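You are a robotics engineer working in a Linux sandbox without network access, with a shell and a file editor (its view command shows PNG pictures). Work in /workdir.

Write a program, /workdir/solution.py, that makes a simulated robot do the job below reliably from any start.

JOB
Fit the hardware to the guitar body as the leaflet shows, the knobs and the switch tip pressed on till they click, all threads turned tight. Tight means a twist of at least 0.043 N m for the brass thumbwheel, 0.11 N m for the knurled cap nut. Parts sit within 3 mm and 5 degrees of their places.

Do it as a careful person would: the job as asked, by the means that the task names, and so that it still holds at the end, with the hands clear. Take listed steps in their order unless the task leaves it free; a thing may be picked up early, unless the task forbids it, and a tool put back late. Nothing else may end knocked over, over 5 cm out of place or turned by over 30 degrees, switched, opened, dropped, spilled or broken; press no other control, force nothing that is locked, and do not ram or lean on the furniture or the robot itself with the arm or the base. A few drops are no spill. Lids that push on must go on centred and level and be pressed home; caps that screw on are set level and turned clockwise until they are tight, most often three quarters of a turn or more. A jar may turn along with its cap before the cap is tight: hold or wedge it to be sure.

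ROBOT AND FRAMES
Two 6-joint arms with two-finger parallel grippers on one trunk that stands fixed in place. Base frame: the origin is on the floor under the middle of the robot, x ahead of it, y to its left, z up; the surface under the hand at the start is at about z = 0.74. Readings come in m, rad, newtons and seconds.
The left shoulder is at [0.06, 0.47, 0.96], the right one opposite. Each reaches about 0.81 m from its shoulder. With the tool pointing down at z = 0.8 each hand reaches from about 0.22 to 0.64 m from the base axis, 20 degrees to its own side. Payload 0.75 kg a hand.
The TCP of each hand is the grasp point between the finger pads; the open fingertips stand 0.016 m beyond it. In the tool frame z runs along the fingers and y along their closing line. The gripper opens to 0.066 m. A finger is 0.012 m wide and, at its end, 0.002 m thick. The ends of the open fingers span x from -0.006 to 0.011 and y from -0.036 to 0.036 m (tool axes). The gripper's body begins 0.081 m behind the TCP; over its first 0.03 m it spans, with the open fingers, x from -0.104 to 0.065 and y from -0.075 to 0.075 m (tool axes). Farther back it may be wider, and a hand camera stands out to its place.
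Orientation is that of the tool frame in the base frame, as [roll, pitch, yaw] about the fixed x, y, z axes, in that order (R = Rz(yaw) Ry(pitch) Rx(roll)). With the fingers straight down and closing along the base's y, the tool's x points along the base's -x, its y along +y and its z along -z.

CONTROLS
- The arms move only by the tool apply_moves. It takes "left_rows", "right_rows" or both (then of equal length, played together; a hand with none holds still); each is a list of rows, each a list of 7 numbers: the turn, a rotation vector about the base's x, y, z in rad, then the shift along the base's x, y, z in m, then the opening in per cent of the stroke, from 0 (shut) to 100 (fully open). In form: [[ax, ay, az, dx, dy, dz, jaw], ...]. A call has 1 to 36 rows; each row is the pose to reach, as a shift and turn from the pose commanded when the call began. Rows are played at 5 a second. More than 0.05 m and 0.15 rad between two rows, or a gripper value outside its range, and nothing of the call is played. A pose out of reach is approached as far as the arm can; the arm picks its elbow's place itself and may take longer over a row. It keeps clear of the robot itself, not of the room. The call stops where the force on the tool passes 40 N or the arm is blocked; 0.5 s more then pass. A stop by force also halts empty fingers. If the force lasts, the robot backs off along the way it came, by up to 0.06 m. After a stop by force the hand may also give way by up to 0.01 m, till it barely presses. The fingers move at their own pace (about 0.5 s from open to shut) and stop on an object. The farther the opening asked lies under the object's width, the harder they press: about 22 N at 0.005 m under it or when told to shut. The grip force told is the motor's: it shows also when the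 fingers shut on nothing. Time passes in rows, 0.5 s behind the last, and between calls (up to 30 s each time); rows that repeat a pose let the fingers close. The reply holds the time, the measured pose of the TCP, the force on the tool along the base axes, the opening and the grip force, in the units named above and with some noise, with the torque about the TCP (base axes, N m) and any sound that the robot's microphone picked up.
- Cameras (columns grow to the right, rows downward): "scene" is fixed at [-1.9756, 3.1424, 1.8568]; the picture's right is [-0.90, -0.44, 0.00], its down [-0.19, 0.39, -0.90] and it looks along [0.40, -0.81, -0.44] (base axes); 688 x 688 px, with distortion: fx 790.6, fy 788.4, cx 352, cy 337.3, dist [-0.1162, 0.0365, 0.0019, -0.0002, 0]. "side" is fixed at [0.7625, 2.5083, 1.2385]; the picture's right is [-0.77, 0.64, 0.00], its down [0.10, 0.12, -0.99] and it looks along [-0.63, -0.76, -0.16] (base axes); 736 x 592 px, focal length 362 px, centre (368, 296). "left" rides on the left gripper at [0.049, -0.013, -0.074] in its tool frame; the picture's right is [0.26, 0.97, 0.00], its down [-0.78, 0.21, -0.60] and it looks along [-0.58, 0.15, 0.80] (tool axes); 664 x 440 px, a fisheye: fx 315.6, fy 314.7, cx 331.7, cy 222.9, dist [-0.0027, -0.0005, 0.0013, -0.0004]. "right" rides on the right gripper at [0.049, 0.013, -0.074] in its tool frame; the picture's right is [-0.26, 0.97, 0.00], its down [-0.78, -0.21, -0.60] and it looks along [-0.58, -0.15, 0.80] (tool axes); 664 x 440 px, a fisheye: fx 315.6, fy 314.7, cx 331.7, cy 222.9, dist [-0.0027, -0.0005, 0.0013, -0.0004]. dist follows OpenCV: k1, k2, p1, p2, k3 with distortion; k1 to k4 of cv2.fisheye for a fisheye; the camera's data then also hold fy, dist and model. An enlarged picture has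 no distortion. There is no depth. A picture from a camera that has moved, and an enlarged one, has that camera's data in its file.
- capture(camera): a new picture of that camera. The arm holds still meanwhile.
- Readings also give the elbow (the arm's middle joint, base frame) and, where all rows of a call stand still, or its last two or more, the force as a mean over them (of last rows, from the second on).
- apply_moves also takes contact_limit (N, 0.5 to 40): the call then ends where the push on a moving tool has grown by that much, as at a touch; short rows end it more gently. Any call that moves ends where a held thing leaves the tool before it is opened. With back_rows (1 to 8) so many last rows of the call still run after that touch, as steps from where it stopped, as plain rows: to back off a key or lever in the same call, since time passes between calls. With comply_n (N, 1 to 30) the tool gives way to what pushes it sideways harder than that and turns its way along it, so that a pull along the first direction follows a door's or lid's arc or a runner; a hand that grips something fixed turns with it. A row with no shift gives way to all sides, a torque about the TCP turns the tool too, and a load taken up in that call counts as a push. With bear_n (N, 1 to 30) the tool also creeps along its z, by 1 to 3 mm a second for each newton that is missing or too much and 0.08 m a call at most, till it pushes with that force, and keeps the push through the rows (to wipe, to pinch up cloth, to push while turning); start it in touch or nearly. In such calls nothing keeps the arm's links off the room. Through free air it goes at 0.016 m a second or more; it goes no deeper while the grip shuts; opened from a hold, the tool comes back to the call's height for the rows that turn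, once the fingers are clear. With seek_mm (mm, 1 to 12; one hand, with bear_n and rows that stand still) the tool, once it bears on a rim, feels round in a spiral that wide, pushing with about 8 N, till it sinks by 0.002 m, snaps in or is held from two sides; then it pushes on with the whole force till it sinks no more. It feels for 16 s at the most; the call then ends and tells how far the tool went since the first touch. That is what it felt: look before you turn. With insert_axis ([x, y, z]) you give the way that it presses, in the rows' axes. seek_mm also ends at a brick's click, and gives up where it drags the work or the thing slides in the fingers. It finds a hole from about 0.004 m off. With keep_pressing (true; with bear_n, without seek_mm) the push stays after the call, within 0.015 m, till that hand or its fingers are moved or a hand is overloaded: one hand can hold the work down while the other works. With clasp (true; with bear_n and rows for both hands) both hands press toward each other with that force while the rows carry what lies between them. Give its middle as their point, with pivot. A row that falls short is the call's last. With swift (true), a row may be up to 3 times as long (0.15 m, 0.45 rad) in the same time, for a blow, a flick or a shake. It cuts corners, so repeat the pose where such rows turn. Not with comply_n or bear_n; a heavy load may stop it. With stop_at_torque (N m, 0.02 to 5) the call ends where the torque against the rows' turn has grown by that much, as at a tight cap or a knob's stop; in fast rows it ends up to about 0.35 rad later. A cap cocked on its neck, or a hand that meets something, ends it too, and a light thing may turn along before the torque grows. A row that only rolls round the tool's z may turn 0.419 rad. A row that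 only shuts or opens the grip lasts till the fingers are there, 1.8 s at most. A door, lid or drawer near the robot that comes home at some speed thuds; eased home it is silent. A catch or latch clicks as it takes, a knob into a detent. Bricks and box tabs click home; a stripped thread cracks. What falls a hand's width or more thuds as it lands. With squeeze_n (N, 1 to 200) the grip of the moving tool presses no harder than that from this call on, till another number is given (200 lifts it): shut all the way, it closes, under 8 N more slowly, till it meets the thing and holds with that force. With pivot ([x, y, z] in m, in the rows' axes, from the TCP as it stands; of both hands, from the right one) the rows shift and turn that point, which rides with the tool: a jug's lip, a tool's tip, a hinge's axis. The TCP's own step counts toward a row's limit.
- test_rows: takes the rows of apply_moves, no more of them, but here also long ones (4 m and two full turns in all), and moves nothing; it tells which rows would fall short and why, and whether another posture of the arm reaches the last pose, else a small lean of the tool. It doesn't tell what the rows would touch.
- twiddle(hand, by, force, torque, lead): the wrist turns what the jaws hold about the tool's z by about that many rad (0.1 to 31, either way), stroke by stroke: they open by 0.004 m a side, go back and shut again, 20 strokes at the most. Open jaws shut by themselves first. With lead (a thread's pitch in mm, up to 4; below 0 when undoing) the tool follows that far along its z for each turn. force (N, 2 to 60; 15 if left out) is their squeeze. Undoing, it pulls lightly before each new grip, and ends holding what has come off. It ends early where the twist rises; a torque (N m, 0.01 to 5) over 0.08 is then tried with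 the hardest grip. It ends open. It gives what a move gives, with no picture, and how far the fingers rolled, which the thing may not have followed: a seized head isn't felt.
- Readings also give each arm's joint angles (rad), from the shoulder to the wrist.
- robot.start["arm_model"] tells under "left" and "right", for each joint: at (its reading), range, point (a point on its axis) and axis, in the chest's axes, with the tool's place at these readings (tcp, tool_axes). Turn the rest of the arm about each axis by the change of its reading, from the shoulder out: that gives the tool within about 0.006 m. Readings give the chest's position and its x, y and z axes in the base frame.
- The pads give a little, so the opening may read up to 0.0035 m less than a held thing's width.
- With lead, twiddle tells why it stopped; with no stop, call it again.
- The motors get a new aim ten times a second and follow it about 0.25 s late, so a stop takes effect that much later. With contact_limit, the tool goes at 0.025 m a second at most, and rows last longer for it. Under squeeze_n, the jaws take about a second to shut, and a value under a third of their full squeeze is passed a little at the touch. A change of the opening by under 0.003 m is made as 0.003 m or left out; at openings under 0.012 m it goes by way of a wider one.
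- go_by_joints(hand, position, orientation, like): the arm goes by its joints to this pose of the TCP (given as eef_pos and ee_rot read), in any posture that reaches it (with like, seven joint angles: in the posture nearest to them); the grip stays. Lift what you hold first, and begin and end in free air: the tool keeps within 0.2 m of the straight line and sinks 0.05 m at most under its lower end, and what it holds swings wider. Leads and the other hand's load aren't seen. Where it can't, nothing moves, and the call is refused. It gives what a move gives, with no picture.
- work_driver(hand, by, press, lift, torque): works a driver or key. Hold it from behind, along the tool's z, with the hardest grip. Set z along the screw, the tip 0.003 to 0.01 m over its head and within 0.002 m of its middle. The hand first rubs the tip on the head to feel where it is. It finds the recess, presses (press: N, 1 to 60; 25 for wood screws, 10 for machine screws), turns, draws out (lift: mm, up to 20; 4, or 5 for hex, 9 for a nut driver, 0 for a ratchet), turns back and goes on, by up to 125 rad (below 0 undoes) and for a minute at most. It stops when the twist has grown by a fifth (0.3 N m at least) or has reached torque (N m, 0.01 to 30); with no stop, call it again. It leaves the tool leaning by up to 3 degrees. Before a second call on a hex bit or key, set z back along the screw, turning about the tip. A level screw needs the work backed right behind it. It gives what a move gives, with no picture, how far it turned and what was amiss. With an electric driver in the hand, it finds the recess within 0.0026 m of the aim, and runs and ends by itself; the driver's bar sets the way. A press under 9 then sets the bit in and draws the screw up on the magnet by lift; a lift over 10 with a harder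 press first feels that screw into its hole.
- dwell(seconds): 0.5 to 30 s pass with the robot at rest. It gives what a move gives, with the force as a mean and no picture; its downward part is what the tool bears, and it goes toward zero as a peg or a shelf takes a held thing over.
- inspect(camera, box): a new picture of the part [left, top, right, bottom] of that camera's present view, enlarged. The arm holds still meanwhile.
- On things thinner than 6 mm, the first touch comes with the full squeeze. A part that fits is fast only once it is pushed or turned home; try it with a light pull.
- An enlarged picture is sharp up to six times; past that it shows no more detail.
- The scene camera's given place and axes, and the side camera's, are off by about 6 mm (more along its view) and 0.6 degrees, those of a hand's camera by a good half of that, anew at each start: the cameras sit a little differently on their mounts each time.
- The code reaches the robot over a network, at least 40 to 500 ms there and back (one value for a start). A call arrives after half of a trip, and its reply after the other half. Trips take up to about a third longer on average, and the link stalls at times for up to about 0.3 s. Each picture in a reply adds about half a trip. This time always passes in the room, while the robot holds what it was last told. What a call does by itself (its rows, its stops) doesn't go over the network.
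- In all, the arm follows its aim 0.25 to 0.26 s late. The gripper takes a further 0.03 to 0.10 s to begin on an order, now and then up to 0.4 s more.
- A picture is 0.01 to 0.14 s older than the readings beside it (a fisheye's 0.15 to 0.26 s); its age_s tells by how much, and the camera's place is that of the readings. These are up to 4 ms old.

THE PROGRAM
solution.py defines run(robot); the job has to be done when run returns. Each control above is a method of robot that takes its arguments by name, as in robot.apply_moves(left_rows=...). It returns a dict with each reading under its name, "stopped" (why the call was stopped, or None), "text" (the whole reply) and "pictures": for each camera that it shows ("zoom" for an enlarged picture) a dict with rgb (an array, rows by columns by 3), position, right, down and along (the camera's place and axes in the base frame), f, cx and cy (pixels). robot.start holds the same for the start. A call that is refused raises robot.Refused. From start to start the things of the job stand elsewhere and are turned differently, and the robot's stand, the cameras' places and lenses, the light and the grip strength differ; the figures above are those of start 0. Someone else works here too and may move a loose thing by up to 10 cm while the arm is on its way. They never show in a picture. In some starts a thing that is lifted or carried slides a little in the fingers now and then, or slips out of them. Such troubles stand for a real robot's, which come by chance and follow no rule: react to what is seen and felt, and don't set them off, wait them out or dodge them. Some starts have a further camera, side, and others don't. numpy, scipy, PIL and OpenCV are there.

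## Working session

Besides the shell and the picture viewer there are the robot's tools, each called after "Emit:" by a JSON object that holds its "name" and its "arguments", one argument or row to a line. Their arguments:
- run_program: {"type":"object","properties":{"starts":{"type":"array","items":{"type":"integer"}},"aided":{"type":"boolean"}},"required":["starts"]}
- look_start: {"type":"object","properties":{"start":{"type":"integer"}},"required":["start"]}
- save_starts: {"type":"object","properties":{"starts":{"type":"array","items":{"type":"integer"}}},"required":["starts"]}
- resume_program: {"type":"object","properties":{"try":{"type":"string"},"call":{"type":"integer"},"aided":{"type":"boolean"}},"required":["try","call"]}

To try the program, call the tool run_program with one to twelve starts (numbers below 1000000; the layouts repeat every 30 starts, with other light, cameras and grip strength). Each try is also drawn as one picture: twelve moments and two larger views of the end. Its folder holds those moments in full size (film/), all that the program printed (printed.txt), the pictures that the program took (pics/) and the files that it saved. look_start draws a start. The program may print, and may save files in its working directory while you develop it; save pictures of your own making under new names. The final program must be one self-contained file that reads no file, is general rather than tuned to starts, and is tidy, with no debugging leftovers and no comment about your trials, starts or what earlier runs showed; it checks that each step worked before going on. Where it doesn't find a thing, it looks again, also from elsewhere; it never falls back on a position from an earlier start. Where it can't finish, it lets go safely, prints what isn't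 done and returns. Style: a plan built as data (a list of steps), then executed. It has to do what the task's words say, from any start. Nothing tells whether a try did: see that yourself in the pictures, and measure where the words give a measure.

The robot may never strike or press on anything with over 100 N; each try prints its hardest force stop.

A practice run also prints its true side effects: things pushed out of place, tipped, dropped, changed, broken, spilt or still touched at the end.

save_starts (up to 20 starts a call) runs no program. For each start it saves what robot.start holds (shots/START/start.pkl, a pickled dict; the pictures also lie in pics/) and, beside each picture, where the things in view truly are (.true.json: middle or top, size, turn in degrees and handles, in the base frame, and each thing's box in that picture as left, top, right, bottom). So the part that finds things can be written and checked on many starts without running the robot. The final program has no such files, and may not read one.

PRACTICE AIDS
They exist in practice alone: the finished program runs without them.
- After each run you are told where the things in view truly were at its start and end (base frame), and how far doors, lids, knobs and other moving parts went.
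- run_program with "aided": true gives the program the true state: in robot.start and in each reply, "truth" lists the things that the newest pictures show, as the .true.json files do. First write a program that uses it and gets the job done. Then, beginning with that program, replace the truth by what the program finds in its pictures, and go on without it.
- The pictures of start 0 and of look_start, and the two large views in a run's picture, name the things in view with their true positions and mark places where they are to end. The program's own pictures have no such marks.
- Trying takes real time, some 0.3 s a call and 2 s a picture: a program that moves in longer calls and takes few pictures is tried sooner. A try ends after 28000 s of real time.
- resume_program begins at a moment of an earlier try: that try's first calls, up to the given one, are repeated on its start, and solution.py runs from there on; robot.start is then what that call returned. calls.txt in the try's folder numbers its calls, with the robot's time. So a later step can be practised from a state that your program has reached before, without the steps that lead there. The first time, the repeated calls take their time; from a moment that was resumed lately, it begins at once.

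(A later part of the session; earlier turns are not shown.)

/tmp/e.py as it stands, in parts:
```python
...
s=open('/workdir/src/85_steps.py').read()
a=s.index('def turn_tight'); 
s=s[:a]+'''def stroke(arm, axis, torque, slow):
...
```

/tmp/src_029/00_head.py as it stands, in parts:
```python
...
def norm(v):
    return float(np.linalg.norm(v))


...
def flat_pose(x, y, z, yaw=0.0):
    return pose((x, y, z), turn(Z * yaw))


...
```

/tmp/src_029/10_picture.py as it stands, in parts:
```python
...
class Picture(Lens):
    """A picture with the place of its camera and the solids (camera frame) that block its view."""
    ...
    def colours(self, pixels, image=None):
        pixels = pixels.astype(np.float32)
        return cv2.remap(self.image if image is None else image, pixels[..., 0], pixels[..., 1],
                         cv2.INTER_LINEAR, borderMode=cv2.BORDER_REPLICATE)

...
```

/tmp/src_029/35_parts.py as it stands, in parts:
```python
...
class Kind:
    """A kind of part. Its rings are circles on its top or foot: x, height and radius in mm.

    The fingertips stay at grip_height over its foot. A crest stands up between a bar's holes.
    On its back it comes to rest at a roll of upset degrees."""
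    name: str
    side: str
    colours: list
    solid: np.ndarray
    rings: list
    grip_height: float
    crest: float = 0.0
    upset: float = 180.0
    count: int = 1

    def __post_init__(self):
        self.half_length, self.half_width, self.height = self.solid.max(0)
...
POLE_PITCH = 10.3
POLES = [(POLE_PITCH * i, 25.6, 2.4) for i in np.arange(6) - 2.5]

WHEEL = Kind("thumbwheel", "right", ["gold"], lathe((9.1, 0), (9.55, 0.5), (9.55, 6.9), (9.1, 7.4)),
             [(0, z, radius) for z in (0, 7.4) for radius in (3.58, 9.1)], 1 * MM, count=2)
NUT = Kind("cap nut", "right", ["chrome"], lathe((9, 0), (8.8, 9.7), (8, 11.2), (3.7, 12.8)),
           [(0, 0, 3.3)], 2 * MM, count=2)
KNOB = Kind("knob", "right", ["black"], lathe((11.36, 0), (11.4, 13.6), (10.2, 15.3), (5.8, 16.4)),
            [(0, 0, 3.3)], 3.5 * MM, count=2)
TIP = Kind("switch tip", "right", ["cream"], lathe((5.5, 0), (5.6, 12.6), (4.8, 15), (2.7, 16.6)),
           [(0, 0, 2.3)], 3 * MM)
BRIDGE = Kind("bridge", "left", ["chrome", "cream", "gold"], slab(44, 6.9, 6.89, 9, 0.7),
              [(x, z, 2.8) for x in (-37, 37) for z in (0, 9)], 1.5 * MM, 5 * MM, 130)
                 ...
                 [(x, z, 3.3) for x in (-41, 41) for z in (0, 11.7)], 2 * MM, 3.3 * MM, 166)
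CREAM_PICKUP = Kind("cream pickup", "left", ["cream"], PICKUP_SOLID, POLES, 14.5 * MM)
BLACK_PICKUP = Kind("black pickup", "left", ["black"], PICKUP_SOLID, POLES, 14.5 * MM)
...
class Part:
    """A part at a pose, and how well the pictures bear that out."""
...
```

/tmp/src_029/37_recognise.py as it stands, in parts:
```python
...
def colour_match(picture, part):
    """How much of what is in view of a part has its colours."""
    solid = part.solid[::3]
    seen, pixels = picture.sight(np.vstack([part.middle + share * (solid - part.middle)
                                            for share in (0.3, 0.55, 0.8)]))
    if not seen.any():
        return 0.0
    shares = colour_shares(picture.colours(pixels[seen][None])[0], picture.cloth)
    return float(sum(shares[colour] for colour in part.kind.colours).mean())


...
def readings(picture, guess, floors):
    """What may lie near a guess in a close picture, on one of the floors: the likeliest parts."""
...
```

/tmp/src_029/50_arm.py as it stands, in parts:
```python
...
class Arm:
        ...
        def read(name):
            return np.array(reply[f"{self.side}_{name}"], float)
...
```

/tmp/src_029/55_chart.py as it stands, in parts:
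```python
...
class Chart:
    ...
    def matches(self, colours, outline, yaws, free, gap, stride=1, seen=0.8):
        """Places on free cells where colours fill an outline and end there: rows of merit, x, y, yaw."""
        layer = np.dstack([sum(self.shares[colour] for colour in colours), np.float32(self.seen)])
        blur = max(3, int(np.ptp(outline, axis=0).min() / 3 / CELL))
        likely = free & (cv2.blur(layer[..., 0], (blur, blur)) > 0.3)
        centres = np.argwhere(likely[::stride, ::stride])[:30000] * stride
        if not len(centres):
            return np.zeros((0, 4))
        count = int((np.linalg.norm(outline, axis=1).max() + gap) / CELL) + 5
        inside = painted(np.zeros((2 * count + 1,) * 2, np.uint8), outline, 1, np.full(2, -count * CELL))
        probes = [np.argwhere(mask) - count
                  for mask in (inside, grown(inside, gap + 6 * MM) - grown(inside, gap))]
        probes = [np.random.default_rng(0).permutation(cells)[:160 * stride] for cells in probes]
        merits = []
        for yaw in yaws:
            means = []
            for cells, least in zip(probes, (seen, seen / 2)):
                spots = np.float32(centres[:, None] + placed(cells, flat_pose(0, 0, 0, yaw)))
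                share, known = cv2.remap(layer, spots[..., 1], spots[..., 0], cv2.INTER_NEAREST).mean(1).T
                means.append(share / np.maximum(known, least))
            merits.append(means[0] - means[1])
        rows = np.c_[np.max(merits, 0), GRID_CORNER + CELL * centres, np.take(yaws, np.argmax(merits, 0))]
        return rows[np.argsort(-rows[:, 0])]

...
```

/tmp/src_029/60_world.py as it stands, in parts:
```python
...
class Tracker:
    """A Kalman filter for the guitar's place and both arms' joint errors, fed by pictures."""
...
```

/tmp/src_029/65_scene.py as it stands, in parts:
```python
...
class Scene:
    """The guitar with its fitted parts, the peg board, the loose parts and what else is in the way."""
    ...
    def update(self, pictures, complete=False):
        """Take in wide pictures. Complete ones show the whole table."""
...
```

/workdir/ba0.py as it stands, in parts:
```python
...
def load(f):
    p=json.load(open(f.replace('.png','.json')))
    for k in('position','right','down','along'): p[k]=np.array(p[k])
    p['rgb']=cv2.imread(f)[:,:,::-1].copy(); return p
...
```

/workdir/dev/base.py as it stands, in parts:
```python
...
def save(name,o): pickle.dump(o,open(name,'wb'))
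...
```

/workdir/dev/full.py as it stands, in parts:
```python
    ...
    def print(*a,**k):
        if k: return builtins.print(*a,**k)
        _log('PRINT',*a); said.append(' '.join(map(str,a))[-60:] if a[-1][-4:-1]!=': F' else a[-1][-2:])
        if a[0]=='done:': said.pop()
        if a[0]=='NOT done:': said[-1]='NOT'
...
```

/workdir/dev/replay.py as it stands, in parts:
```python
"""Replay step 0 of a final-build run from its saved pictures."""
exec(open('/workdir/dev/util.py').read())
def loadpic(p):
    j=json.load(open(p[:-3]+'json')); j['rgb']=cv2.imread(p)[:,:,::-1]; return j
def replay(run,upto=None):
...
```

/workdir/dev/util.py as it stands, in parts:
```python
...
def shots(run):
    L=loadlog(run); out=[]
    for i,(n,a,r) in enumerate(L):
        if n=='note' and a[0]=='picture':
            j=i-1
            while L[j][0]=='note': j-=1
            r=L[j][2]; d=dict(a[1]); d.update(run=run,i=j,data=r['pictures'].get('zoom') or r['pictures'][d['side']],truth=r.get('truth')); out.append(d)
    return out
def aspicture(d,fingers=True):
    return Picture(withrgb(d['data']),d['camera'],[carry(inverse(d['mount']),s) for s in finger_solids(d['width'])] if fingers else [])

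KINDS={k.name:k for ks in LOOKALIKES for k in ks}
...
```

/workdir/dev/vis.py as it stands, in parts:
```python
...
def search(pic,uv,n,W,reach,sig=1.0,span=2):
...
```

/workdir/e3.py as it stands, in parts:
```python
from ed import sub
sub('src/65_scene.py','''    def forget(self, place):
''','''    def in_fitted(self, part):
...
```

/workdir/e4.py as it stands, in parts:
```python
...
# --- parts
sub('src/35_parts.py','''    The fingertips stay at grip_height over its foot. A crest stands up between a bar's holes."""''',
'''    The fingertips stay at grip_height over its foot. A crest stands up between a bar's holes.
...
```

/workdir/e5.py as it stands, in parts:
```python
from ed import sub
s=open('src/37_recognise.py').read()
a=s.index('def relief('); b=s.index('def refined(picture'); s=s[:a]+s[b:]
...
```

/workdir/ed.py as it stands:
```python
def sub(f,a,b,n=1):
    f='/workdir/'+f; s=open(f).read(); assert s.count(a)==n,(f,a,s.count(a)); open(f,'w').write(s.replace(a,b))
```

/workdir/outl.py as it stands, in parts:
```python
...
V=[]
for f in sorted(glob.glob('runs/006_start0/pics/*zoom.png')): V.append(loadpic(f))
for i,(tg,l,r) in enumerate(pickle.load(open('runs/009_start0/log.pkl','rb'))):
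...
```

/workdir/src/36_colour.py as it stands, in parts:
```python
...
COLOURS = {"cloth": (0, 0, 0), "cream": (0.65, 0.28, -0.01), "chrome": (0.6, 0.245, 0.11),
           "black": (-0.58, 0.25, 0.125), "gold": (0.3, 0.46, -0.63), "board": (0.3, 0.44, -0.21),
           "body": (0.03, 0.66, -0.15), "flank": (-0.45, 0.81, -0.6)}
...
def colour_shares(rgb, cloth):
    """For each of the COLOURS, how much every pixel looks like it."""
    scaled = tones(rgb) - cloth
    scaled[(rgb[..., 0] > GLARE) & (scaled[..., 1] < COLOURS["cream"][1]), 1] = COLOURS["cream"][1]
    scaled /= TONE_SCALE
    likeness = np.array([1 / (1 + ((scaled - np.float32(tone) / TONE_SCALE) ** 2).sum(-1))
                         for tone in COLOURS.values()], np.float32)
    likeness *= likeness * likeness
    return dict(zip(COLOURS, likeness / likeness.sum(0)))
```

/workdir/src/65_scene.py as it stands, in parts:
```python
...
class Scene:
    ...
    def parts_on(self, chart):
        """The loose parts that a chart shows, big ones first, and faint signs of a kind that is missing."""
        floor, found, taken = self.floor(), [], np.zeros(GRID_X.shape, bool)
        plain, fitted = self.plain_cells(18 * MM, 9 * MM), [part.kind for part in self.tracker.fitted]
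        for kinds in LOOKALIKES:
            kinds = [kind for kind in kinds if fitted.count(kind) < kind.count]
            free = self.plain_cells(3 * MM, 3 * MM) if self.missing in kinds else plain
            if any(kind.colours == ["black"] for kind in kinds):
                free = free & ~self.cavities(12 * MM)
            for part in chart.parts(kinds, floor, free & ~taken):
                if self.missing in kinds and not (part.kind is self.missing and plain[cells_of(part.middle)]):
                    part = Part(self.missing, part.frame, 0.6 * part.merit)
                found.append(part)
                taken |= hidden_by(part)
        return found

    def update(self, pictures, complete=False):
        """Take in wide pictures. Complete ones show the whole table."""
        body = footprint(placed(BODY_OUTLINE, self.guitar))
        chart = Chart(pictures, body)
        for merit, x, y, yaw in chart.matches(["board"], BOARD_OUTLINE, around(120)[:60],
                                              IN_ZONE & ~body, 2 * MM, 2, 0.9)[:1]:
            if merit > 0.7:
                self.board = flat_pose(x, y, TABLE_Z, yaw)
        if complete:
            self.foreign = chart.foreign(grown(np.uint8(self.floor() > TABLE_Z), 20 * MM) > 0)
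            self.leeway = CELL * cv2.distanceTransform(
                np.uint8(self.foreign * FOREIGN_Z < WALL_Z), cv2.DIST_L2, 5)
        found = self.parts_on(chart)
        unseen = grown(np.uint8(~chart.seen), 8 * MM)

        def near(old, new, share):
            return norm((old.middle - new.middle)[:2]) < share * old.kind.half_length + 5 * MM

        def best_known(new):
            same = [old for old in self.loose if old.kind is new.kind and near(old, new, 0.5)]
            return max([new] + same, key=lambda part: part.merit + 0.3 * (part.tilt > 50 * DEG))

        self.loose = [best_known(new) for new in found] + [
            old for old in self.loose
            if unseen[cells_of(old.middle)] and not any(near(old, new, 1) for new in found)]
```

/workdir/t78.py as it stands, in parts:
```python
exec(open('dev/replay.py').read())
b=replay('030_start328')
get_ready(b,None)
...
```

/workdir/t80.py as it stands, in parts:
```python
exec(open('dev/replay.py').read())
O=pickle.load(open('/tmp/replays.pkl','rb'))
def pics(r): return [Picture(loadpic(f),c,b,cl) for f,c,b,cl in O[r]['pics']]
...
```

```bash
cd /workdir; python3 - <<'EOF'
from ed import sub
sub('src/35_parts.py','''    """A kind of part. Its rings are circles on its top or foot: x, height and radius in mm.

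    The fingertips stay at grip_height over its foot. A crest stands up between a bar's holes.
    On its back it comes to rest at a roll of upset degrees."""''','''    """A kind of part. Its rings are circles on its top or foot: x, height and radius in mm.

    Each of its colours counts by a weight. The fingertips stay at grip_height over its foot. A crest
    stands up between a bar's holes. On its back it comes to rest at a roll of upset degrees."""''')
sub('src/35_parts.py','    colours: list\n','    colours: dict\n')
sub('src/35_parts.py','''for i in np.arange(6) - 2.5]
''','''for i in np.arange(6) - 2.5]
METAL = {"chrome": 1, "cream": 1, "gold": 1}
GLOSSY_CREAM = {"cream": 1, "chrome": 0.6}     # a flat top pales in strong light
''')
sub('src/35_parts.py','["gold"]','{"gold": 1}')
sub('src/35_parts.py','"right", ["chrome"]','"right", {"chrome": 1}')
sub('src/35_parts.py','["black"]','{"black": 1}',2)
sub('src/35_parts.py','"right", ["cream"]','"right", {"cream": 1}')
sub('src/35_parts.py','"left", ["cream"]','"left", GLOSSY_CREAM')
sub('src/35_parts.py','["chrome", "cream", "gold"]','METAL',2)
sub('src/36_colour.py','''    return dict(zip(COLOURS, likeness / likeness.sum(0)))
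''','''    return dict(zip(COLOURS, likeness / likeness.sum(0)))


def blend(shares, colours):
    """The sum of the shares of some colours, each by its weight."""
    return sum(weight * shares[colour] for colour, weight in colours.items())
''')
sub('src/37_recognise.py','sum(shares[colour] for colour in part.kind.colours).mean()','blend(shares, part.kind.colours).mean()')
sub('src/55_chart.py','sum(self.shares[colour] for colour in colours)','blend(self.shares, colours)')
sub('src/65_scene.py','kind.colours == ["black"]','"black" in kind.colours')
sub('src/65_scene.py','chart.matches(["board"],','chart.matches({"board": 1},')
EOF
cat > t81.py <<'EOF'
import sys
src=sys.argv[1]
code=open('dev/replay.py').read().replace("open('/workdir/dev/util.py').read()","open('/workdir/dev/util.py').read().replace('/workdir/src/',%r)"%(src+'/'))
exec(code)
O=pickle.load(open('/tmp/replays.pkl','rb'))
for r,g in [('030_start328',1),('029_start308',1),('030_start328',1.2),('029_start308',1.15),('029_start306',1),('029_start306',1.3),('029_start306',1.5),('029_start314',1.3),('030_start326',1.35),('029_start321',1),('026_start303',.7)]:
    pics=[]
    for f,c,b,cl in O[r]['pics']:
        p=Picture(loadpic(f),c,b,cl+np.float32([np.log(g),0,0])); p.image=np.minimum(p.image*g,255); pics.append(p)
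    t=Tracker([]); t.place=O[r]['place']; s=Scene(t); s.update(pics,True)
    print(r[9:],g,s.board is not None,' '.join('%s%.2f'%(p.kind.name.split()[-1][:3] if 'pickup' not in p.kind.name else p.kind.name[:2],p.merit) for p in s.loose),flush=True)
EOF
(OMP_NUM_THREADS=1 python3 t81.py /tmp/src_029 > /tmp/old.txt 2>&1 &); time OMP_NUM_THREADS=1 python3 t81.py /workdir/src > /tmp/new.txt 2>&1; sleep 3; echo OLD; cat /tmp/old.txt; echo NEW; cat /tmp/new.txt
```

```text
OLD
328 1 True bl0.86 tai0.91 bri0.72 kno0.88 kno0.85 thu0.80 thu0.77 nut0.77 nut0.77 tip0.67 tip0.39 tip0.32 tip0.32 tip0.31
308 1 True cr0.54 bl0.77 tai0.81 bri0.72 kno0.86 kno0.83 thu0.77 thu0.76 nut0.85 tip0.76 nut0.65
328 1.2 True bl0.86 tai0.88 bri0.71 kno0.88 kno0.85 thu0.80 thu0.77 nut0.74 nut0.74 tip0.47 tip0.44 tip0.39 tip0.38 tip0.37 tip0.34 tip0.34 nut0.33 nut0.33 tip0.32 tip0.31 tip0.31
308 1.15 True bl0.78 tai0.74 bri0.71 bri0.52 kno0.86 kno0.83 thu0.78 thu0.76 nut0.84 tip0.65 nut0.64 nut0.39 nut0.31
306 1 True cr0.89 bl0.78 tai0.87 bri0.77 kno0.87 kno0.84 thu0.77 thu0.73 tip0.74 nut0.74 nut0.72
306 1.3 True bl0.78 tai0.86 bri0.76 bri0.52 kno0.86 kno0.84 thu0.77 thu0.73 nut0.74 nut0.72 tip0.63 nut0.40 nut0.39
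306 1.5 True bl0.78 tai0.85 bri0.76 bri0.51 kno0.86 kno0.84 thu0.77 thu0.73 nut0.73 nut0.72 tip0.48 tip0.43 tip0.41 tip0.41 nut0.41 nut0.37 tip0.35 tip0.34 tip0.32 tip0.30
314 1.3 True bl0.81 tai0.84 bri0.74 bri0.54 tai0.52 kno0.88 kno0.83 thu0.78 thu0.78 nut0.82 nut0.79 tip0.49 tip0.44 tip0.37 tip0.34 nut0.31
326 1.35 True bl0.83 tai0.85 bri0.66 bri0.51 tai0.51 kno0.86 kno0.85 thu0.83 thu0.74 nut0.77 nut0.76 tip0.64 tip0.51 tip0.48 tip0.47 tip0.47 tip0.38 tip0.37 tip0.34 tip0.33 tip0.32 tip0.32
321 1 True cr0.80 bl0.82 tai0.90 bri0.75 kno0.90 kno0.83 thu0.79 thu0.75 tip0.75 nut0.63 nut0.55
303 0.7 True cr0.89 bl0.82 tai0.87 bri0.75 kno0.84 kno0.82 thu0.77 thu0.76 nut0.86 nut0.82 tip0.81
NEW
328 1 True cr0.75 bl0.86 tai0.91 bri0.72 kno0.88 kno0.85 thu0.80 thu0.77 nut0.77 nut0.76 tip0.72
308 1 True cr0.85 bl0.77 tai0.81 bri0.72 kno0.86 kno0.83 thu0.77 thu0.76 nut0.85 tip0.79 nut0.65
328 1.2 True cr0.56 bl0.86 tai0.89 bri0.71 kno0.88 kno0.85 thu0.80 thu0.77 nut0.76 nut0.76 tip0.61 tip0.43 tip0.39 tip0.37 tip0.34 tip0.32 tip0.31 tip0.30
308 1.15 True cr0.61 bl0.78 tai0.77 bri0.71 kno0.86 kno0.83 thu0.78 thu0.76 nut0.84 tip0.76 nut0.64
306 1 True cr0.90 bl0.78 tai0.87 bri0.77 kno0.87 kno0.84 thu0.77 thu0.73 tip0.74 nut0.74 nut0.72
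306 1.3 True cr0.65 bl0.78 tai0.86 bri0.76 kno0.86 kno0.84 thu0.77 thu0.73 nut0.73 nut0.72 tip0.65
306 1.5 True cr0.58 bl0.78 tai0.85 bri0.76 kno0.86 kno0.84 thu0.77 thu0.73 nut0.72 nut0.71 tip0.49 tip0.38 tip0.35 tip0.34 tip0.32 tip0.30
314 1.3 True cr0.62 bl0.81 tai0.84 bri0.74 kno0.88 kno0.83 thu0.78 thu0.78 nut0.82 nut0.78 tip0.48 tip0.43 tip0.36 tip0.34 nut0.30
326 1.35 True cr0.65 bl0.83 tai0.85 bri0.66 kno0.86 kno0.85 thu0.83 thu0.74 nut0.79 nut0.78 tip0.60 tip0.54 tip0.48 tip0.46 tip0.42 tip0.33 tip0.33 tip0.31
321 1 True cr0.82 bl0.82 tai0.90 bri0.75 kno0.90 kno0.83 thu0.79 thu0.75 tip0.75 nut0.63 nut0.55
303 0.7 True cr0.91 bl0.82 tai0.87 bri0.75 kno0.84 kno0.82 thu0.77 thu0.76 nut0.86 nut0.82 tip0.81
real	1m55.446s
user	1m52.140s
sys	0m1.675s
```

```bash
cd /workdir; sed -i 's/"chrome": 0.6}/"chrome": 0.7}/' src/35_parts.py; cat dev/rec.py | head -90; python3 - <<'EOF'
import pickle,collections
L=pickle.load(open('runs/024_start33/log.pkl','rb'))
print(collections.Counter(a[0] for n,a,r in L if n=='note'))
EOF
```

```text
import pickle as _pk
class Recorder:
    def __init__(s,robot):
        s.r=robot; s.start=robot.start; s.Refused=robot.Refused; s.log=[]
        s.log.append(('start',{},s.slim(robot.start)))
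    def slim(s,r):
        d={k:v for k,v in r.items() if k!='pictures'}
        d['pictures']={k:{a:b for a,b in v.items() if a!='rgb'} for k,v in r.get('pictures',{}).items()}
        return d
    def __getattr__(s,name):
        def call(**kw):
            try: r=getattr(s.r,name)(**kw)
            except s.Refused as e:
                s.log.append((name,kw,{'refused':str(e)})); raise
            s.log.append((name,kw,s.slim(r))); return r
        return call
    def note(s,*a): s.log.append(('note',a,{}))
    def flush(s): _pk.dump(s.log,open('log.pkl','wb'))

Counter({'picture': 154})
```

```bash
cd /workdir; cat dev/full.py | head -120; sed -n 1,60p runs/024_start33/out.txt | cut -c1-170; grep -n "cream\|switch tip" runs/024_start33/out.txt | cut -c1-170
```

```text
# ======== dev wrapper ========
import sys as _sys, time as _time, traceback as _tb, os as _os
np.set_printoptions(suppress=True,linewidth=200,precision=1)
_NAMES={'thumbwheel':'brass thumbwheel','cap nut':'knurled cap nut','knob':'control knob','tailpiece':'stop tailpiece'}
_KINDS={k.name:k for ks in LOOKALIKES for k in ks}
_S=dict(robot=None,bench=None,depth=0,tag='',base=0)
def _clock():
    for _,_,r in _S['robot'].log[::-1]:
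        if 'clock' in r: return r['clock']
def _ncalls(): return _S['base']+sum(l[0] not in('note','start') for l in _S['robot'].log)
def _log(*a): print('%6.1f #%d'%(_clock(),_ncalls()),'  '*_S['depth'],*a,file=_S['out'])
def _truth(name,near=None):
    name=_NAMES.get(name,name)
    for _,_,r in _S['robot'].log[::-1]:
        T=[t for t in r.get('truth',[]) if t['name']==name]
        if T: return min(T,key=lambda t:norm(np.array(t['centre'])-near)) if near is not None else T[0]
        if r.get('pictures') and name!='guitar body': return None
def _gtrue():
    G=_truth('guitar body')
    if G is None: return None
    return flat_pose(G['centre'][0],G['centre'][1],.782,np.radians(G['yaw']+90))@pose((.003,-.018,0))
def _pt(p,truth=True):
    if p is None: return 'None'
    s='%s %s tilt %.0f head %.0f m%.2f'%(p.kind.name,p.middle*1000,np.degrees(p.tilt),np.degrees(p.heading),p.merit)
    t=truth and _truth(p.kind.name,p.middle)
    if t: s+=' | err %s ttilt %s tyaw %s'%((p.middle-t['centre'])*1000,t['tilt'],t['yaw'])
    return s
def _gr(g): return 'None' if g is None else 'lean %.0f twist %.0f off %.0f'%(np.degrees(g.lean),np.degrees(g.twist),g.offset*1000)
def _wrap(owner,name,after=None,before=None):
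    old=owner[name] if isinstance(owner,dict) else getattr(owner,name)
    def new(*a,**k):
        if before is not None: _log(name+'>',before(*a,**k))
        tag=_S['tag']
        if name not in('move','settle','grip'): _S['tag']=name
        _S['depth']+=before is not None
        try: r=old(*a,**k)
        finally: _S['depth']-=before is not None; _S['tag']=tag
        if after is not None:
            try:
                s=after(r,*a,**k)
                if s is not None: _log(name,s)
            except Exception: _log('logerr',_tb.format_exc()[-300:])
        return r
    if isinstance(owner,dict): owner[name]=new
    else: setattr(owner,name,new)
def _arm(a):
    h=' '.join(l for l in a.reply['text'].splitlines() if 'heard' in l)
    return 'F %s T %s w %.1f %s %s'%(a.force,np.round(a.reply[a.side+'_torque'],2).tolist(),a.width*1000,a.reply['stopped'] or '',h)
def _held(a): return 'None' if a.held is None else '%s rot %s m%.2f'%(a.held.frame[:3,3]*1000,np.degrees(turn_vector(turn_onto(-Z,a.held.frame[:3,2]))),a.held.merit)
def _rel(b,G):
    a=b.arm; s=''
    if a.held is not None and G is not None:
        p=a.held.seen_from(inverse(G)@a.tool); s=' held in G %s tilt %.1f yaw %.1f'%(p.middle*1000,np.degrees(p.tilt),np.degrees(yaw_of(p.frame)))
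        t=_truth(p.kind.name,carry(G,p.middle)); Gt=_gtrue()
        if t and Gt is not None: s+=' true %s ttilt %s tyaw %.0f'%(carry(inverse(Gt),t['centre'])*1000,t['tilt'],t['yaw']-np.degrees(yaw_of(Gt)))
    return s
def _glance(G,b,*x):
    if G is None: return 'NONE'
    Gt=_gtrue(); d=difference(G,b.tracker.guitar)
    return '%s %s place %s %.1f'%(d[:3]*1000,np.degrees(d[3:]),b.tracker.place[:2]*1000,np.degrees(b.tracker.place[2]))+('' if Gt is None else ' true %s %.0f'%(Gt[:2,3]*1000,np.degrees(yaw_of(Gt))))+_rel(b,G)
def _seat(p,b,step):
    s='%.1f'%(p*1000)
    t=_truth(step.kind.name,carry(b.tracker.guitar,step.seat[:3,3])); Gt=_gtrue()
    if t and Gt is not None: s+=' | true off %s foot %.0f tilt %s'%((carry(inverse(Gt),t['centre'])-step.seat[:3,3])[:2]*1000,(t['foot_top_z'][0]-.782)*1000,t['tilt'])
    return s
_G=globals()
_QUIET=('','wide_picture','close_picture','park','use','survey','study_guitar','look_about','examine','search_guitar','let_go')
_wrap(Arm,'move',lambda r,a,*x,**k:None if _S['tag'] in _QUIET and not a.reply['stopped'] else 'miss %s z %.1f %s'%(r[:3]*1000,a.tool[2,3]*1000,_arm(a)))
_wrap(Arm,'grip',lambda r,a,w,*x,**k:None if w==STROKE else '%.0f -> %s'%(w*1000,_arm(a)))
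_wrap(Bench,'examine',lambda r,*a,**k:_pt(r),lambda b,g,gr=None,**k:_pt(g,False)+' '+_gr(gr))
_wrap(Bench,'pick',lambda r,b,p,g:str(r),lambda b,p,g:b.arm.side+' '+p.kind.name+' '+_gr(g))
_wrap(Bench,'look_in_hand',lambda r,b:_held(b.arm),lambda b:_held(b.arm))
_wrap(Bench,'glance_at_guitar',_glance)
_wrap(Tracker,'observe',lambda r,t,a,p,*x:None if r is not None else 'failed')
for _n in('search_guitar','study_guitar','survey','look_about','put_down','restage','rake'): _wrap(Bench,_n,None,lambda b,*a,**k:'')
for _n in('wide_picture','close_picture','park','let_go'): _wrap(Bench,_n)
_wrap(Scene,'update',lambda r,s,*a,**k:'; '.join('%s %.0f %.0f m%.2f'%(p.kind.name,*(p.middle[:2]*1000),p.merit) for p in s.loose))
for _n in('fetch','line_up','insert','start_thread','recover','look_if_left_on'): _wrap(_G,_n,None,lambda *a:'')
_wrap(_G,'turn_tight',lambda r,*a:str(r),lambda *a:'')
_wrap(_G,'push_till_click',lambda r,*a:str(r),lambda *a:'')
_wrap(_G,'depth_in',lambda r,a,t:'%.1f'%(r*1000))
_wrap(_G,'rub',lambda r,a,t,radii,*x,**k:'%s off %s %s'%(np.array(radii)*1000,difference(a.tool,t)[:3]*1000,_arm(a)))
_wrap(_G,'roll',lambda r,a,j,ang,pace,**k:'to %.2f at %.2f z %.1f %s'%(ang,a.joints[5],a.tool[2,3]*1000,_arm(a)))
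_wrap(_G,'seen_at_seat',_seat)
_wrap(_G,'press_from_above',lambda r,*a:str(r),lambda *a:'')
_wrap(Arm,'holds_fast',lambda r,*a:str(r))
_oldpicture=Arm.picture
def _picture(a,data):
    _S['robot'].note('picture',dict(camera=a.camera,tool=a.tool,mount=a.mount,width=a.width,side=a.side,tag=_S['tag'],cloth=a.cloth,held=a.held and _dp(a.held),
        place=_S['bench'] and _S['bench'].tracker.place.copy(),fitted=_S['bench'] and [_dp(p) for p in _S['bench'].tracker.fitted],call=_ncalls()))
    return _oldpicture(a,data)
Arm.picture=_picture
def _dp(p): return (p.kind.name,p.frame,p.merit)
def _lp(d): return Part(_KINDS[d[0]],d[1],d[2])
def _save(b,i):
    _pk.dump(dict(call=_ncalls(),start=_S['start'],arm=b.arm and b.arm.side,
      arms={s:{k:getattr(a,k) for k in('errors','bias','jaw','command','mount','cloth')} for s,a in b.arms.items()},
      tr=dict(place=b.tracker.place,spread=b.tracker.spread),fitted=[_dp(p) for p in b.tracker.fitted],loose=[_dp(p) for p in b.scene.loose],
      scene=dict(board=b.scene.board,foreign=b.scene.foreign,leeway=b.scene.leeway),bench={k:getattr(b,k) for k in('failed_grasps','false_parts','kept_clear')}),open(f'state{i}.pkl','wb'))
def _restore(robot,path):
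    s=_pk.load(open(path,'rb')); now=robot.start; S=_pk.loads(_pk.dumps(s['start']))
    for p in S['pictures'].values(): p['rgb']=np.zeros((440,664,3))
    robot.start=S; b=_Bench(robot); _S['start']=s['start']; _S['base']=s['call']
    for k,d in s['arms'].items(): b.arms[k].__dict__.update(d); b.arms[k].note(now); b.arms[k].heard=''
    b.arm=b.arms.get(s['arm']); b.tracker.__dict__.update(s['tr']); b.scene.__dict__.update(s['scene']); b.__dict__.update(s['bench'])
    b.tracker.fitted=[_lp(p) for p in s['fitted']]; b.scene.loose=[_lp(p) for p in s['loose']]
    return b
_Bench=Bench; _run=run; _carry_out=carry_out; _ALL=list(PLAN)
def carry_out(bench,step):
    i=[s is step for s in _ALL].index(True); _save(bench,i); _S['depth']=0; _log('==== STEP',i,step.title); _S['robot'].flush()
    _S['fault']=FAULTS and step.kind and FAULTS[_S['ticket']%len(FAULTS)][i-2]
    n=UPSETS and step.kind and UPSETS[_S['ticket']%len(UPSETS)][i-2]
    if n and n.isdigit():
        try: _upset(bench,step,int(n))
        except Trouble as e: _log('UPSET failed',e)
    return _carry_out(bench,step)
def _upset(b,step,n):
    global righting_heels
    old=righting_heels
   0.0 #0  ==== STEP 0 look over the table
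   6.6 #6  search_guitar> 
  10.2 #9  study_guitar> 
  16.8 #12    glance_at_guitar [-0.3  0.6 -0.5] [0.2 0.1 0. ] place [575.5 -48.4] 358.3 true [571. -32.] 0
  20.3 #15    glance_at_guitar [-0.1  0.2  0.4] [0.3 0.2 0. ] place [576.  -48.7] 358.6 true [571. -32.] 0
  23.9 #18    glance_at_guitar [0.5 0.1 0. ] [ 0.1 -0.1 -0.2] place [576.2 -48.9] 358.5 true [571. -32.] 0
  26.8 #20  study_guitar> 
  30.8 #23    glance_at_guitar [ 0.7  0.4 -0. ] [-0.  0.  0.] place [569.3 -38.9] 359.4 true [571. -32.] 0
  35.2 #26    glance_at_guitar [ 0.9  0.4 -0.2] [ 0.  -0.1 -0. ] place [569.9 -38.8] 359.3 true [571. -32.] 0
  38.7 #29    glance_at_guitar [ 0.   0.2 -0.1] [0.1 0.  0.2] place [569.5 -38.9] 359.4 true [571. -32.] 0
  38.7 #29  survey> 
  56.3 #46  survey> 
  68.9 #60  update cream pickup 322 312 m0.92; black pickup 488 372 m0.76; tailpiece 598 284 m0.89; bridge 716 294 m0.88; knob 750 -292 m0.83; knob 334 -278 m0.81; thumbw
  68.9 #60  PRINT done: look over the table
  68.9 #60  ==== STEP 1 bring the guitar body within reach
  68.9 #60  study_guitar> 
  81.9 #63    glance_at_guitar [-0.   0.2  0.4] [0.2 0.1 0. ] place [569.5 -39.1] 359.4 true [571. -32.] 0
  85.5 #66  glance_at_guitar [-0.5  0.1 -0.3] [0.2 0.  0.1] place [569.2 -39.4] 359.4 true [571. -32.] 0
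  88.9 #68  grip 0 -> F [-4.7 -2.3  0.4] T [0.21, -0.01, -0.04] w 4.2  
 105.6 #75  search_guitar> 
 111.0 #80  study_guitar> 
 119.6 #83    glance_at_guitar [0.  0.6 0.9] [ 0.2 -0.  -0.1] place [383.5 -24. ] 323.9 true [383.1 -18.5] -35
 119.6 #83  PRINT done: bring the guitar body within reach
 119.6 #83  ==== STEP 2 thumbwheel onto the near post
 119.6 #83  fetch> 
 119.6 #83    examine> thumbwheel [ 458.  -336.   753.7] tilt 0 head 0 m0.77 lean 0 twist 0 off 0
 123.5 #86    examine thumbwheel [ 454.9 -334.8  759.3] tilt 1 head 0 m1.03 | err [-4.1 -4.8  0.3] ttilt 0 tyaw 92.0
 123.5 #86    pick> right thumbwheel lean 0 twist 15 off 0
 129.7 #89      grip 33 -> F [ 0.9 -0.9  0. ] T [-0.02, 0.01, 0.0] w 32.8  
 131.7 #90      move miss [ 0.1  0.8 -0.5] z 791.5 F [-0.3 -1.1  1.2] T [0.0, 0.07, -0.08] w 32.8  
 133.0 #91      move miss [ 0.5  0.3 -0.2] z 771.7 F [ 1.  -0.1  1.9] T [-0.02, 0.08, -0.03] w 32.8  
 134.4 #92      grip 0 -> F [-1.4  0.3  0.2] T [-0.01, -0.01, -0.03] w 19.0  
 136.0 #93      move miss [-1.2 -0.1  0.3] z 811.4 F [-0.3 -0.3 -2.8] T [0.02, -0.02, 0.03] w 19.0  
 136.0 #93      look_in_hand> [ 1.5 -0.  16.2] rot [-0.   0.4  0. ] m1.01
 136.0 #94      look_in_hand [ 2.2  0.1 15.5] rot [ 0.2 -0.2  0. ] m1.05
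 136.0 #94    pick True
 136.0 #94  insert> 
 136.0 #94    line_up> 
 137.7 #95      move miss [ 0.3  0.8 -1.2] z 891.2 F [-0.6 -0.6 -2.1] T [0.02, -0.03, 0.03] w 19.0  
 140.8 #97      move miss [ 0.  -1.3 -1.1] z 835.6 F [0.4 0.8 1.8] T [-0.02, 0.07, 0.03] w 19.0  
 140.8 #97      look_in_hand> [ 2.2  0.1 15.5] rot [ 0.2 -0.2  0. ] m1.05
 140.8 #98      look_in_hand [ 2.2  0.1 15.8] rot [0.2 0.4 0. ] m1.14
 140.8 #99      glance_at_guitar [-0.3  0.3  0.2] [-0.  -0.1 -0.1] place [383.2 -23.7] 323.9 true [383.1 -18.5] -35 held in G [-36.8 -47.   41.4] tilt 0.4 yaw 75.4 true [
 142.8 #100    grip 31 -> F [-0.8 -2.3  0.1] T [0.0, -0.02, -0.01] w 31.1  
 142.8 #100  PRINT thumbwheel onto the near post: FB
 142.8 #100  recover> 
 147.5 #104    study_guitar> 
 151.0 #108      glance_at_guitar [ 0.1 -0.3  0.3] [-0.1 -0.1 -0. ] place [383.  -23.5] 323.9 true [383.1 -18.5] -35
 154.3 #111      glance_at_guitar [0.2 0.1 0.5] [ 0.1 -0.  -0.1] place [383.  -23.7] 323.9 true [383.1 -18.5] -35
 154.3 #111    survey> 
 168.6 #126    update knob 748 -292 m0.83; knob 334 -278 m0.82; thumbwheel 456 -292 m0.79; cap nut 562 -460 m0.86; switch tip 568 -326 m0.83; cap nut 374 -402 m0.83; cap 
 168.6 #126    look_if_left_on> 
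 175.9 #128      move miss [-0.2 -0.2 -0.1] z 833.8 F [-0.3  0.6  0.9] T [-0.07, 0.03, -0.01] w 66.1  
 176.9 #130      glance_at_guitar [-0.2  0.3 -0. ] [ 0.1 -0.  -0. ] place [383.  -23.6] 323.9 true [383.1 -18.5] -35
 176.9 #131      seen_at_seat inf | true off [-0.3  1.7] foot 9 tilt 40
 179.1 #132      move miss [-0.3 -0.   2.2] z 887.8 F [ 0.4 -0.1 -1.6] T [0.02, 0.01, 0.04] w 66.1  
 182.3 #134      move miss [0.5 0.3 2.7] z 834.2 F [0.6 0.  1.5] T [-0.01, 0.06, 0.04] w 66.1  
 182.3 #135      glance_at_guitar [ 0.4  0.3 -0.4] [0.3 0.2 0.1] place [383.1 -23.8] 323.9 true [383.1 -18.5] -35
 182.3 #136      seen_at_seat inf | true off [-0.3  1.7] foot 9 tilt 40
 184.7 #137      move miss [0.3 0.2 1.4] z 903.5 F [ 0.4  0.9 -1.6] T [0.02, -0.03, 0.0] w 66.1  
13:  68.9 #60  update cream pickup 322 312 m0.92; black pickup 488 372 m0.76; tailpiece 598 284 m0.89; bridge 716 294 m0.88; knob 750 -292 m0.83; knob 334 -278 m0.81; thu
51: 168.6 #126    update knob 748 -292 m0.83; knob 334 -278 m0.82; thumbwheel 456 -292 m0.79; cap nut 562 -460 m0.86; switch tip 568 -326 m0.83; cap nut 374 -402 m0.83; c
169: 425.8 #288    update knob 748 -292 m0.84; knob 334 -280 m0.82; thumbwheel 378 -34 m0.63; cap nut 562 -460 m0.83; switch tip 566 -326 m0.83; cap nut 374 -402 m0.82; c
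529:1501.6 #732    update knob 748 -292 m0.81; knob 334 -280 m0.81; cap nut 562 -462 m0.86; switch tip 566 -326 m0.83; cap nut 374 -402 m0.82; cap nut 638 264 m0.56; swit
891:2584.0 #1166    update knob 748 -292 m0.83; knob 334 -280 m0.82; cap nut 374 -402 m0.84; switch tip 566 -326 m0.83; cap nut 562 -462 m0.82; cap nut 638 264 m0.60; swi
1251:3627.0 #1573  PRINT NOT done: cream pickup into the neck cavity
1255:3627.0 #1573  PRINT NOT done: switch tip onto the lever
```

```bash
cd /workdir; cat > t82.py <<'EOF'
import sys,re
src=sys.argv[1]
exec(open('/workdir/dev/util.py').read().replace('/workdir/src/',src+'/'))
def gained(s,g):
    p=aspicture(s); p.cloth=s['cloth']+np.float32([np.log(g),0,0]); p.image=np.minimum(p.image*g,255); return p
n=0
for d in sorted(glob.glob('runs/02[1237]_*')):
    if not os.path.exists(d+'/out.txt') or not glob.glob(d+'/pics/*zoom.png'): continue
    T=open(d+'/out.txt').read(); S=None
    for name in ('cream pickup','switch tip'):
        m=re.search(r'#(\d+) +examine> %s \[(.*?)\] tilt 0 head (\S+)'%name,T)
        if not m: continue
        S=S or shots(d[5:]); s=[s for s in S if s['call']>int(m[1])][0]
        if 'file' not in s['data']: continue
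        mid=np.array(m[2].split(),float)/1000; k=KINDS[name]
        guess=Part(k,flat_pose(mid[0],mid[1],mid[2]-k.height/2,np.radians(float(m[3]))))
        out=[];ref=None
        for g in (1,1.3,1.55):
            r=readings(gained(s,g),guess,[mid[2]-k.height/2])[0]
            ref=ref or r
            out.append('%s m%.2f t%.0f d%.1f'%(r.kind.name[:3],r.merit,np.degrees(r.tilt),norm(r.middle-ref.middle)*1000))
        print(d[5:],name[:6],' | '.join(out),flush=True); n+=1
    if n>=20: break
EOF
(OMP_NUM_THREADS=1 timeout 280 python3 t82.py /tmp/src_029 > /tmp/old.txt 2>&1 &); time OMP_NUM_THREADS=1 timeout 280 python3 t82.py /workdir/src > /tmp/new.txt 2>&1; sleep 3; echo OLD; sort -k2,2 /tmp/old.txt; echo NEW; sort -k2,2 /tmp/new.txt
```

```text
OLD
021_start11 cream  cre m1.44 t1 d0.0 | cre m1.46 t1 d0.0 | cre m1.44 t1 d0.0
021_start14 cream  cre m1.26 t0 d0.0 | cre m1.31 t0 d0.0 | cre m1.31 t0 d0.0
021_start15 cream  cre m1.40 t1 d0.0 | cre m1.40 t1 d0.0 | cre m1.42 t1 d0.0
021_start16 cream  cre m1.43 t0 d0.0 | cre m1.43 t0 d0.0 | cre m1.43 t0 d0.0
021_start18 cream  cre m1.21 t0 d0.0 | cre m1.22 t0 d0.0 | cre m1.29 t0 d0.0
021_start19 cream  cre m1.35 t1 d0.0 | cre m1.38 t1 d0.0 | cre m1.36 t1 d0.0
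021_start22 cream  cre m1.28 t0 d0.0 | cre m1.28 t0 d0.0 | cre m1.25 t0 d0.0
021_start23 cream  cre m1.38 t0 d0.0 | cre m1.38 t0 d0.0 | cre m1.40 t0 d0.0
021_start25 cream  cre m1.32 t0 d0.0 | cre m1.31 t0 d0.0 | cre m0.35 t0 d0.2
021_start27 cream  cre m1.25 t1 d0.0 | cre m1.35 t1 d0.0 | cre m1.36 t1 d0.0
021_start11 switch swi m1.00 t1 d0.0 | swi m1.00 t1 d0.0 | swi m1.00 t1 d0.0
021_start14 switch swi m1.00 t1 d0.0 | swi m1.00 t1 d0.0 | swi m1.00 t1 d0.0
021_start15 switch swi m1.00 t0 d0.0 | swi m1.00 t0 d0.0 | swi m1.00 t0 d0.0
021_start16 switch swi m0.00 t0 d0.0 | swi m0.00 t0 d0.1 | swi m0.00 t0 d1.4
021_start18 switch swi m1.00 t0 d0.0 | swi m1.00 t0 d0.0 | swi m1.00 t0 d0.0
021_start19 switch swi m1.00 t0 d0.0 | swi m1.00 t0 d0.0 | swi m1.00 t0 d0.0
021_start22 switch swi m1.00 t1 d0.0 | swi m1.00 t1 d0.0 | swi m1.00 t1 d0.0
021_start23 switch swi m0.01 t0 d0.0 | swi m0.01 t0 d0.4 | swi m0.01 t0 d0.6
021_start25 switch swi m0.98 t0 d0.0 | swi m0.98 t0 d0.0 | swi m0.98 t0 d0.0
NEW
021_start11 cream  cre m1.44 t1 d0.0 | cre m1.46 t1 d0.0 | cre m1.44 t1 d0.0
021_start14 cream  cre m1.26 t0 d0.0 | cre m1.31 t0 d0.0 | cre m1.31 t0 d0.0
021_start15 cream  cre m1.40 t1 d0.0 | cre m1.40 t1 d0.0 | cre m1.42 t1 d0.0
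021_start16 cream  cre m1.43 t0 d0.0 | cre m1.43 t0 d0.0 | cre m1.43 t0 d0.0
021_start18 cream  cre m1.21 t0 d0.0 | cre m1.22 t0 d0.0 | cre m1.29 t0 d0.0
021_start19 cream  cre m1.35 t1 d0.0 | cre m1.38 t1 d0.0 | cre m1.36 t1 d0.0
021_start22 cream  cre m1.28 t0 d0.0 | cre m1.28 t0 d0.0 | cre m1.25 t0 d0.0
021_start23 cream  cre m1.38 t0 d0.0 | cre m1.38 t0 d0.0 | cre m1.40 t0 d0.0
021_start25 cream  cre m1.32 t0 d0.0 | cre m1.31 t0 d0.0 | cre m1.21 t0 d0.2
021_start27 cream  cre m1.25 t1 d0.0 | cre m1.35 t1 d0.0 | cre m1.36 t1 d0.0
021_start11 switch swi m1.00 t1 d0.0 | swi m1.00 t1 d0.0 | swi m1.00 t1 d0.0
021_start14 switch swi m1.00 t1 d0.0 | swi m1.00 t1 d0.0 | swi m1.00 t1 d0.0
021_start15 switch swi m1.00 t0 d0.0 | swi m1.00 t0 d0.0 | swi m1.00 t0 d0.0
021_start16 switch swi m0.00 t0 d0.0 | swi m0.00 t0 d0.1 | swi m0.00 t0 d1.4
021_start18 switch swi m1.00 t0 d0.0 | swi m1.00 t0 d0.0 | swi m1.00 t0 d0.0
021_start19 switch swi m1.00 t0 d0.0 | swi m1.00 t0 d0.0 | swi m1.00 t0 d0.0
021_start22 switch swi m1.00 t1 d0.0 | swi m1.00 t1 d0.0 | swi m1.00 t1 d0.0
021_start23 switch swi m0.01 t0 d0.0 | swi m0.01 t0 d0.4 | swi m0.01 t0 d0.6
021_start25 switch swi m0.98 t0 d0.0 | swi m0.98 t0 d0.0 | swi m0.98 t0 d0.0
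021_start27 switch swi m1.00 t0 d0.0 | swi m1.00 t0 d0.0 | swi m1.00 t0 d0.0
real	1m41.141s
user	1m38.083s
sys	0m1.020s
```

```bash
cd /workdir; python3 - <<'EOF'
import glob,os
from PIL import Image, ImageDraw
ps=sorted(glob.glob('runs/030_start326/pics/*.png'),key=lambda p:int(os.path.basename(p).split('_')[0]))
ps=[p for p in ps if 'zoom' in p][-40:-4]
W=220
sheet=Image.new('RGB',(W*9,W*4))
for i,p in enumerate(ps):
    im=Image.open(p).convert('RGB').rotate(180); im.thumbnail((W,W)); ImageDraw.Draw(im).text((4,4),os.path.basename(p)[:4],fill='yellow'); sheet.paste(im,(W*(i%9),W*(i//9)))
sheet.save('/tmp/a.png')
EOF
OMP_NUM_THREADS=1 timeout 300 python3 dev/fake.py 0 2 2>&1 | tail -3; awk 'length>110' src/*.py
```

```text
0 t791 n435 cpu26 yaw-40 put knob 374,-392; put bridge 422,408 || []
2 t890 n494 cpu40 yaw-32 put knob 374,-400; put tailpiece 506,474; put cap nut 422,-450 tilt 90; put cap nut 422,-450; put cap nut 422,-450 || []
```

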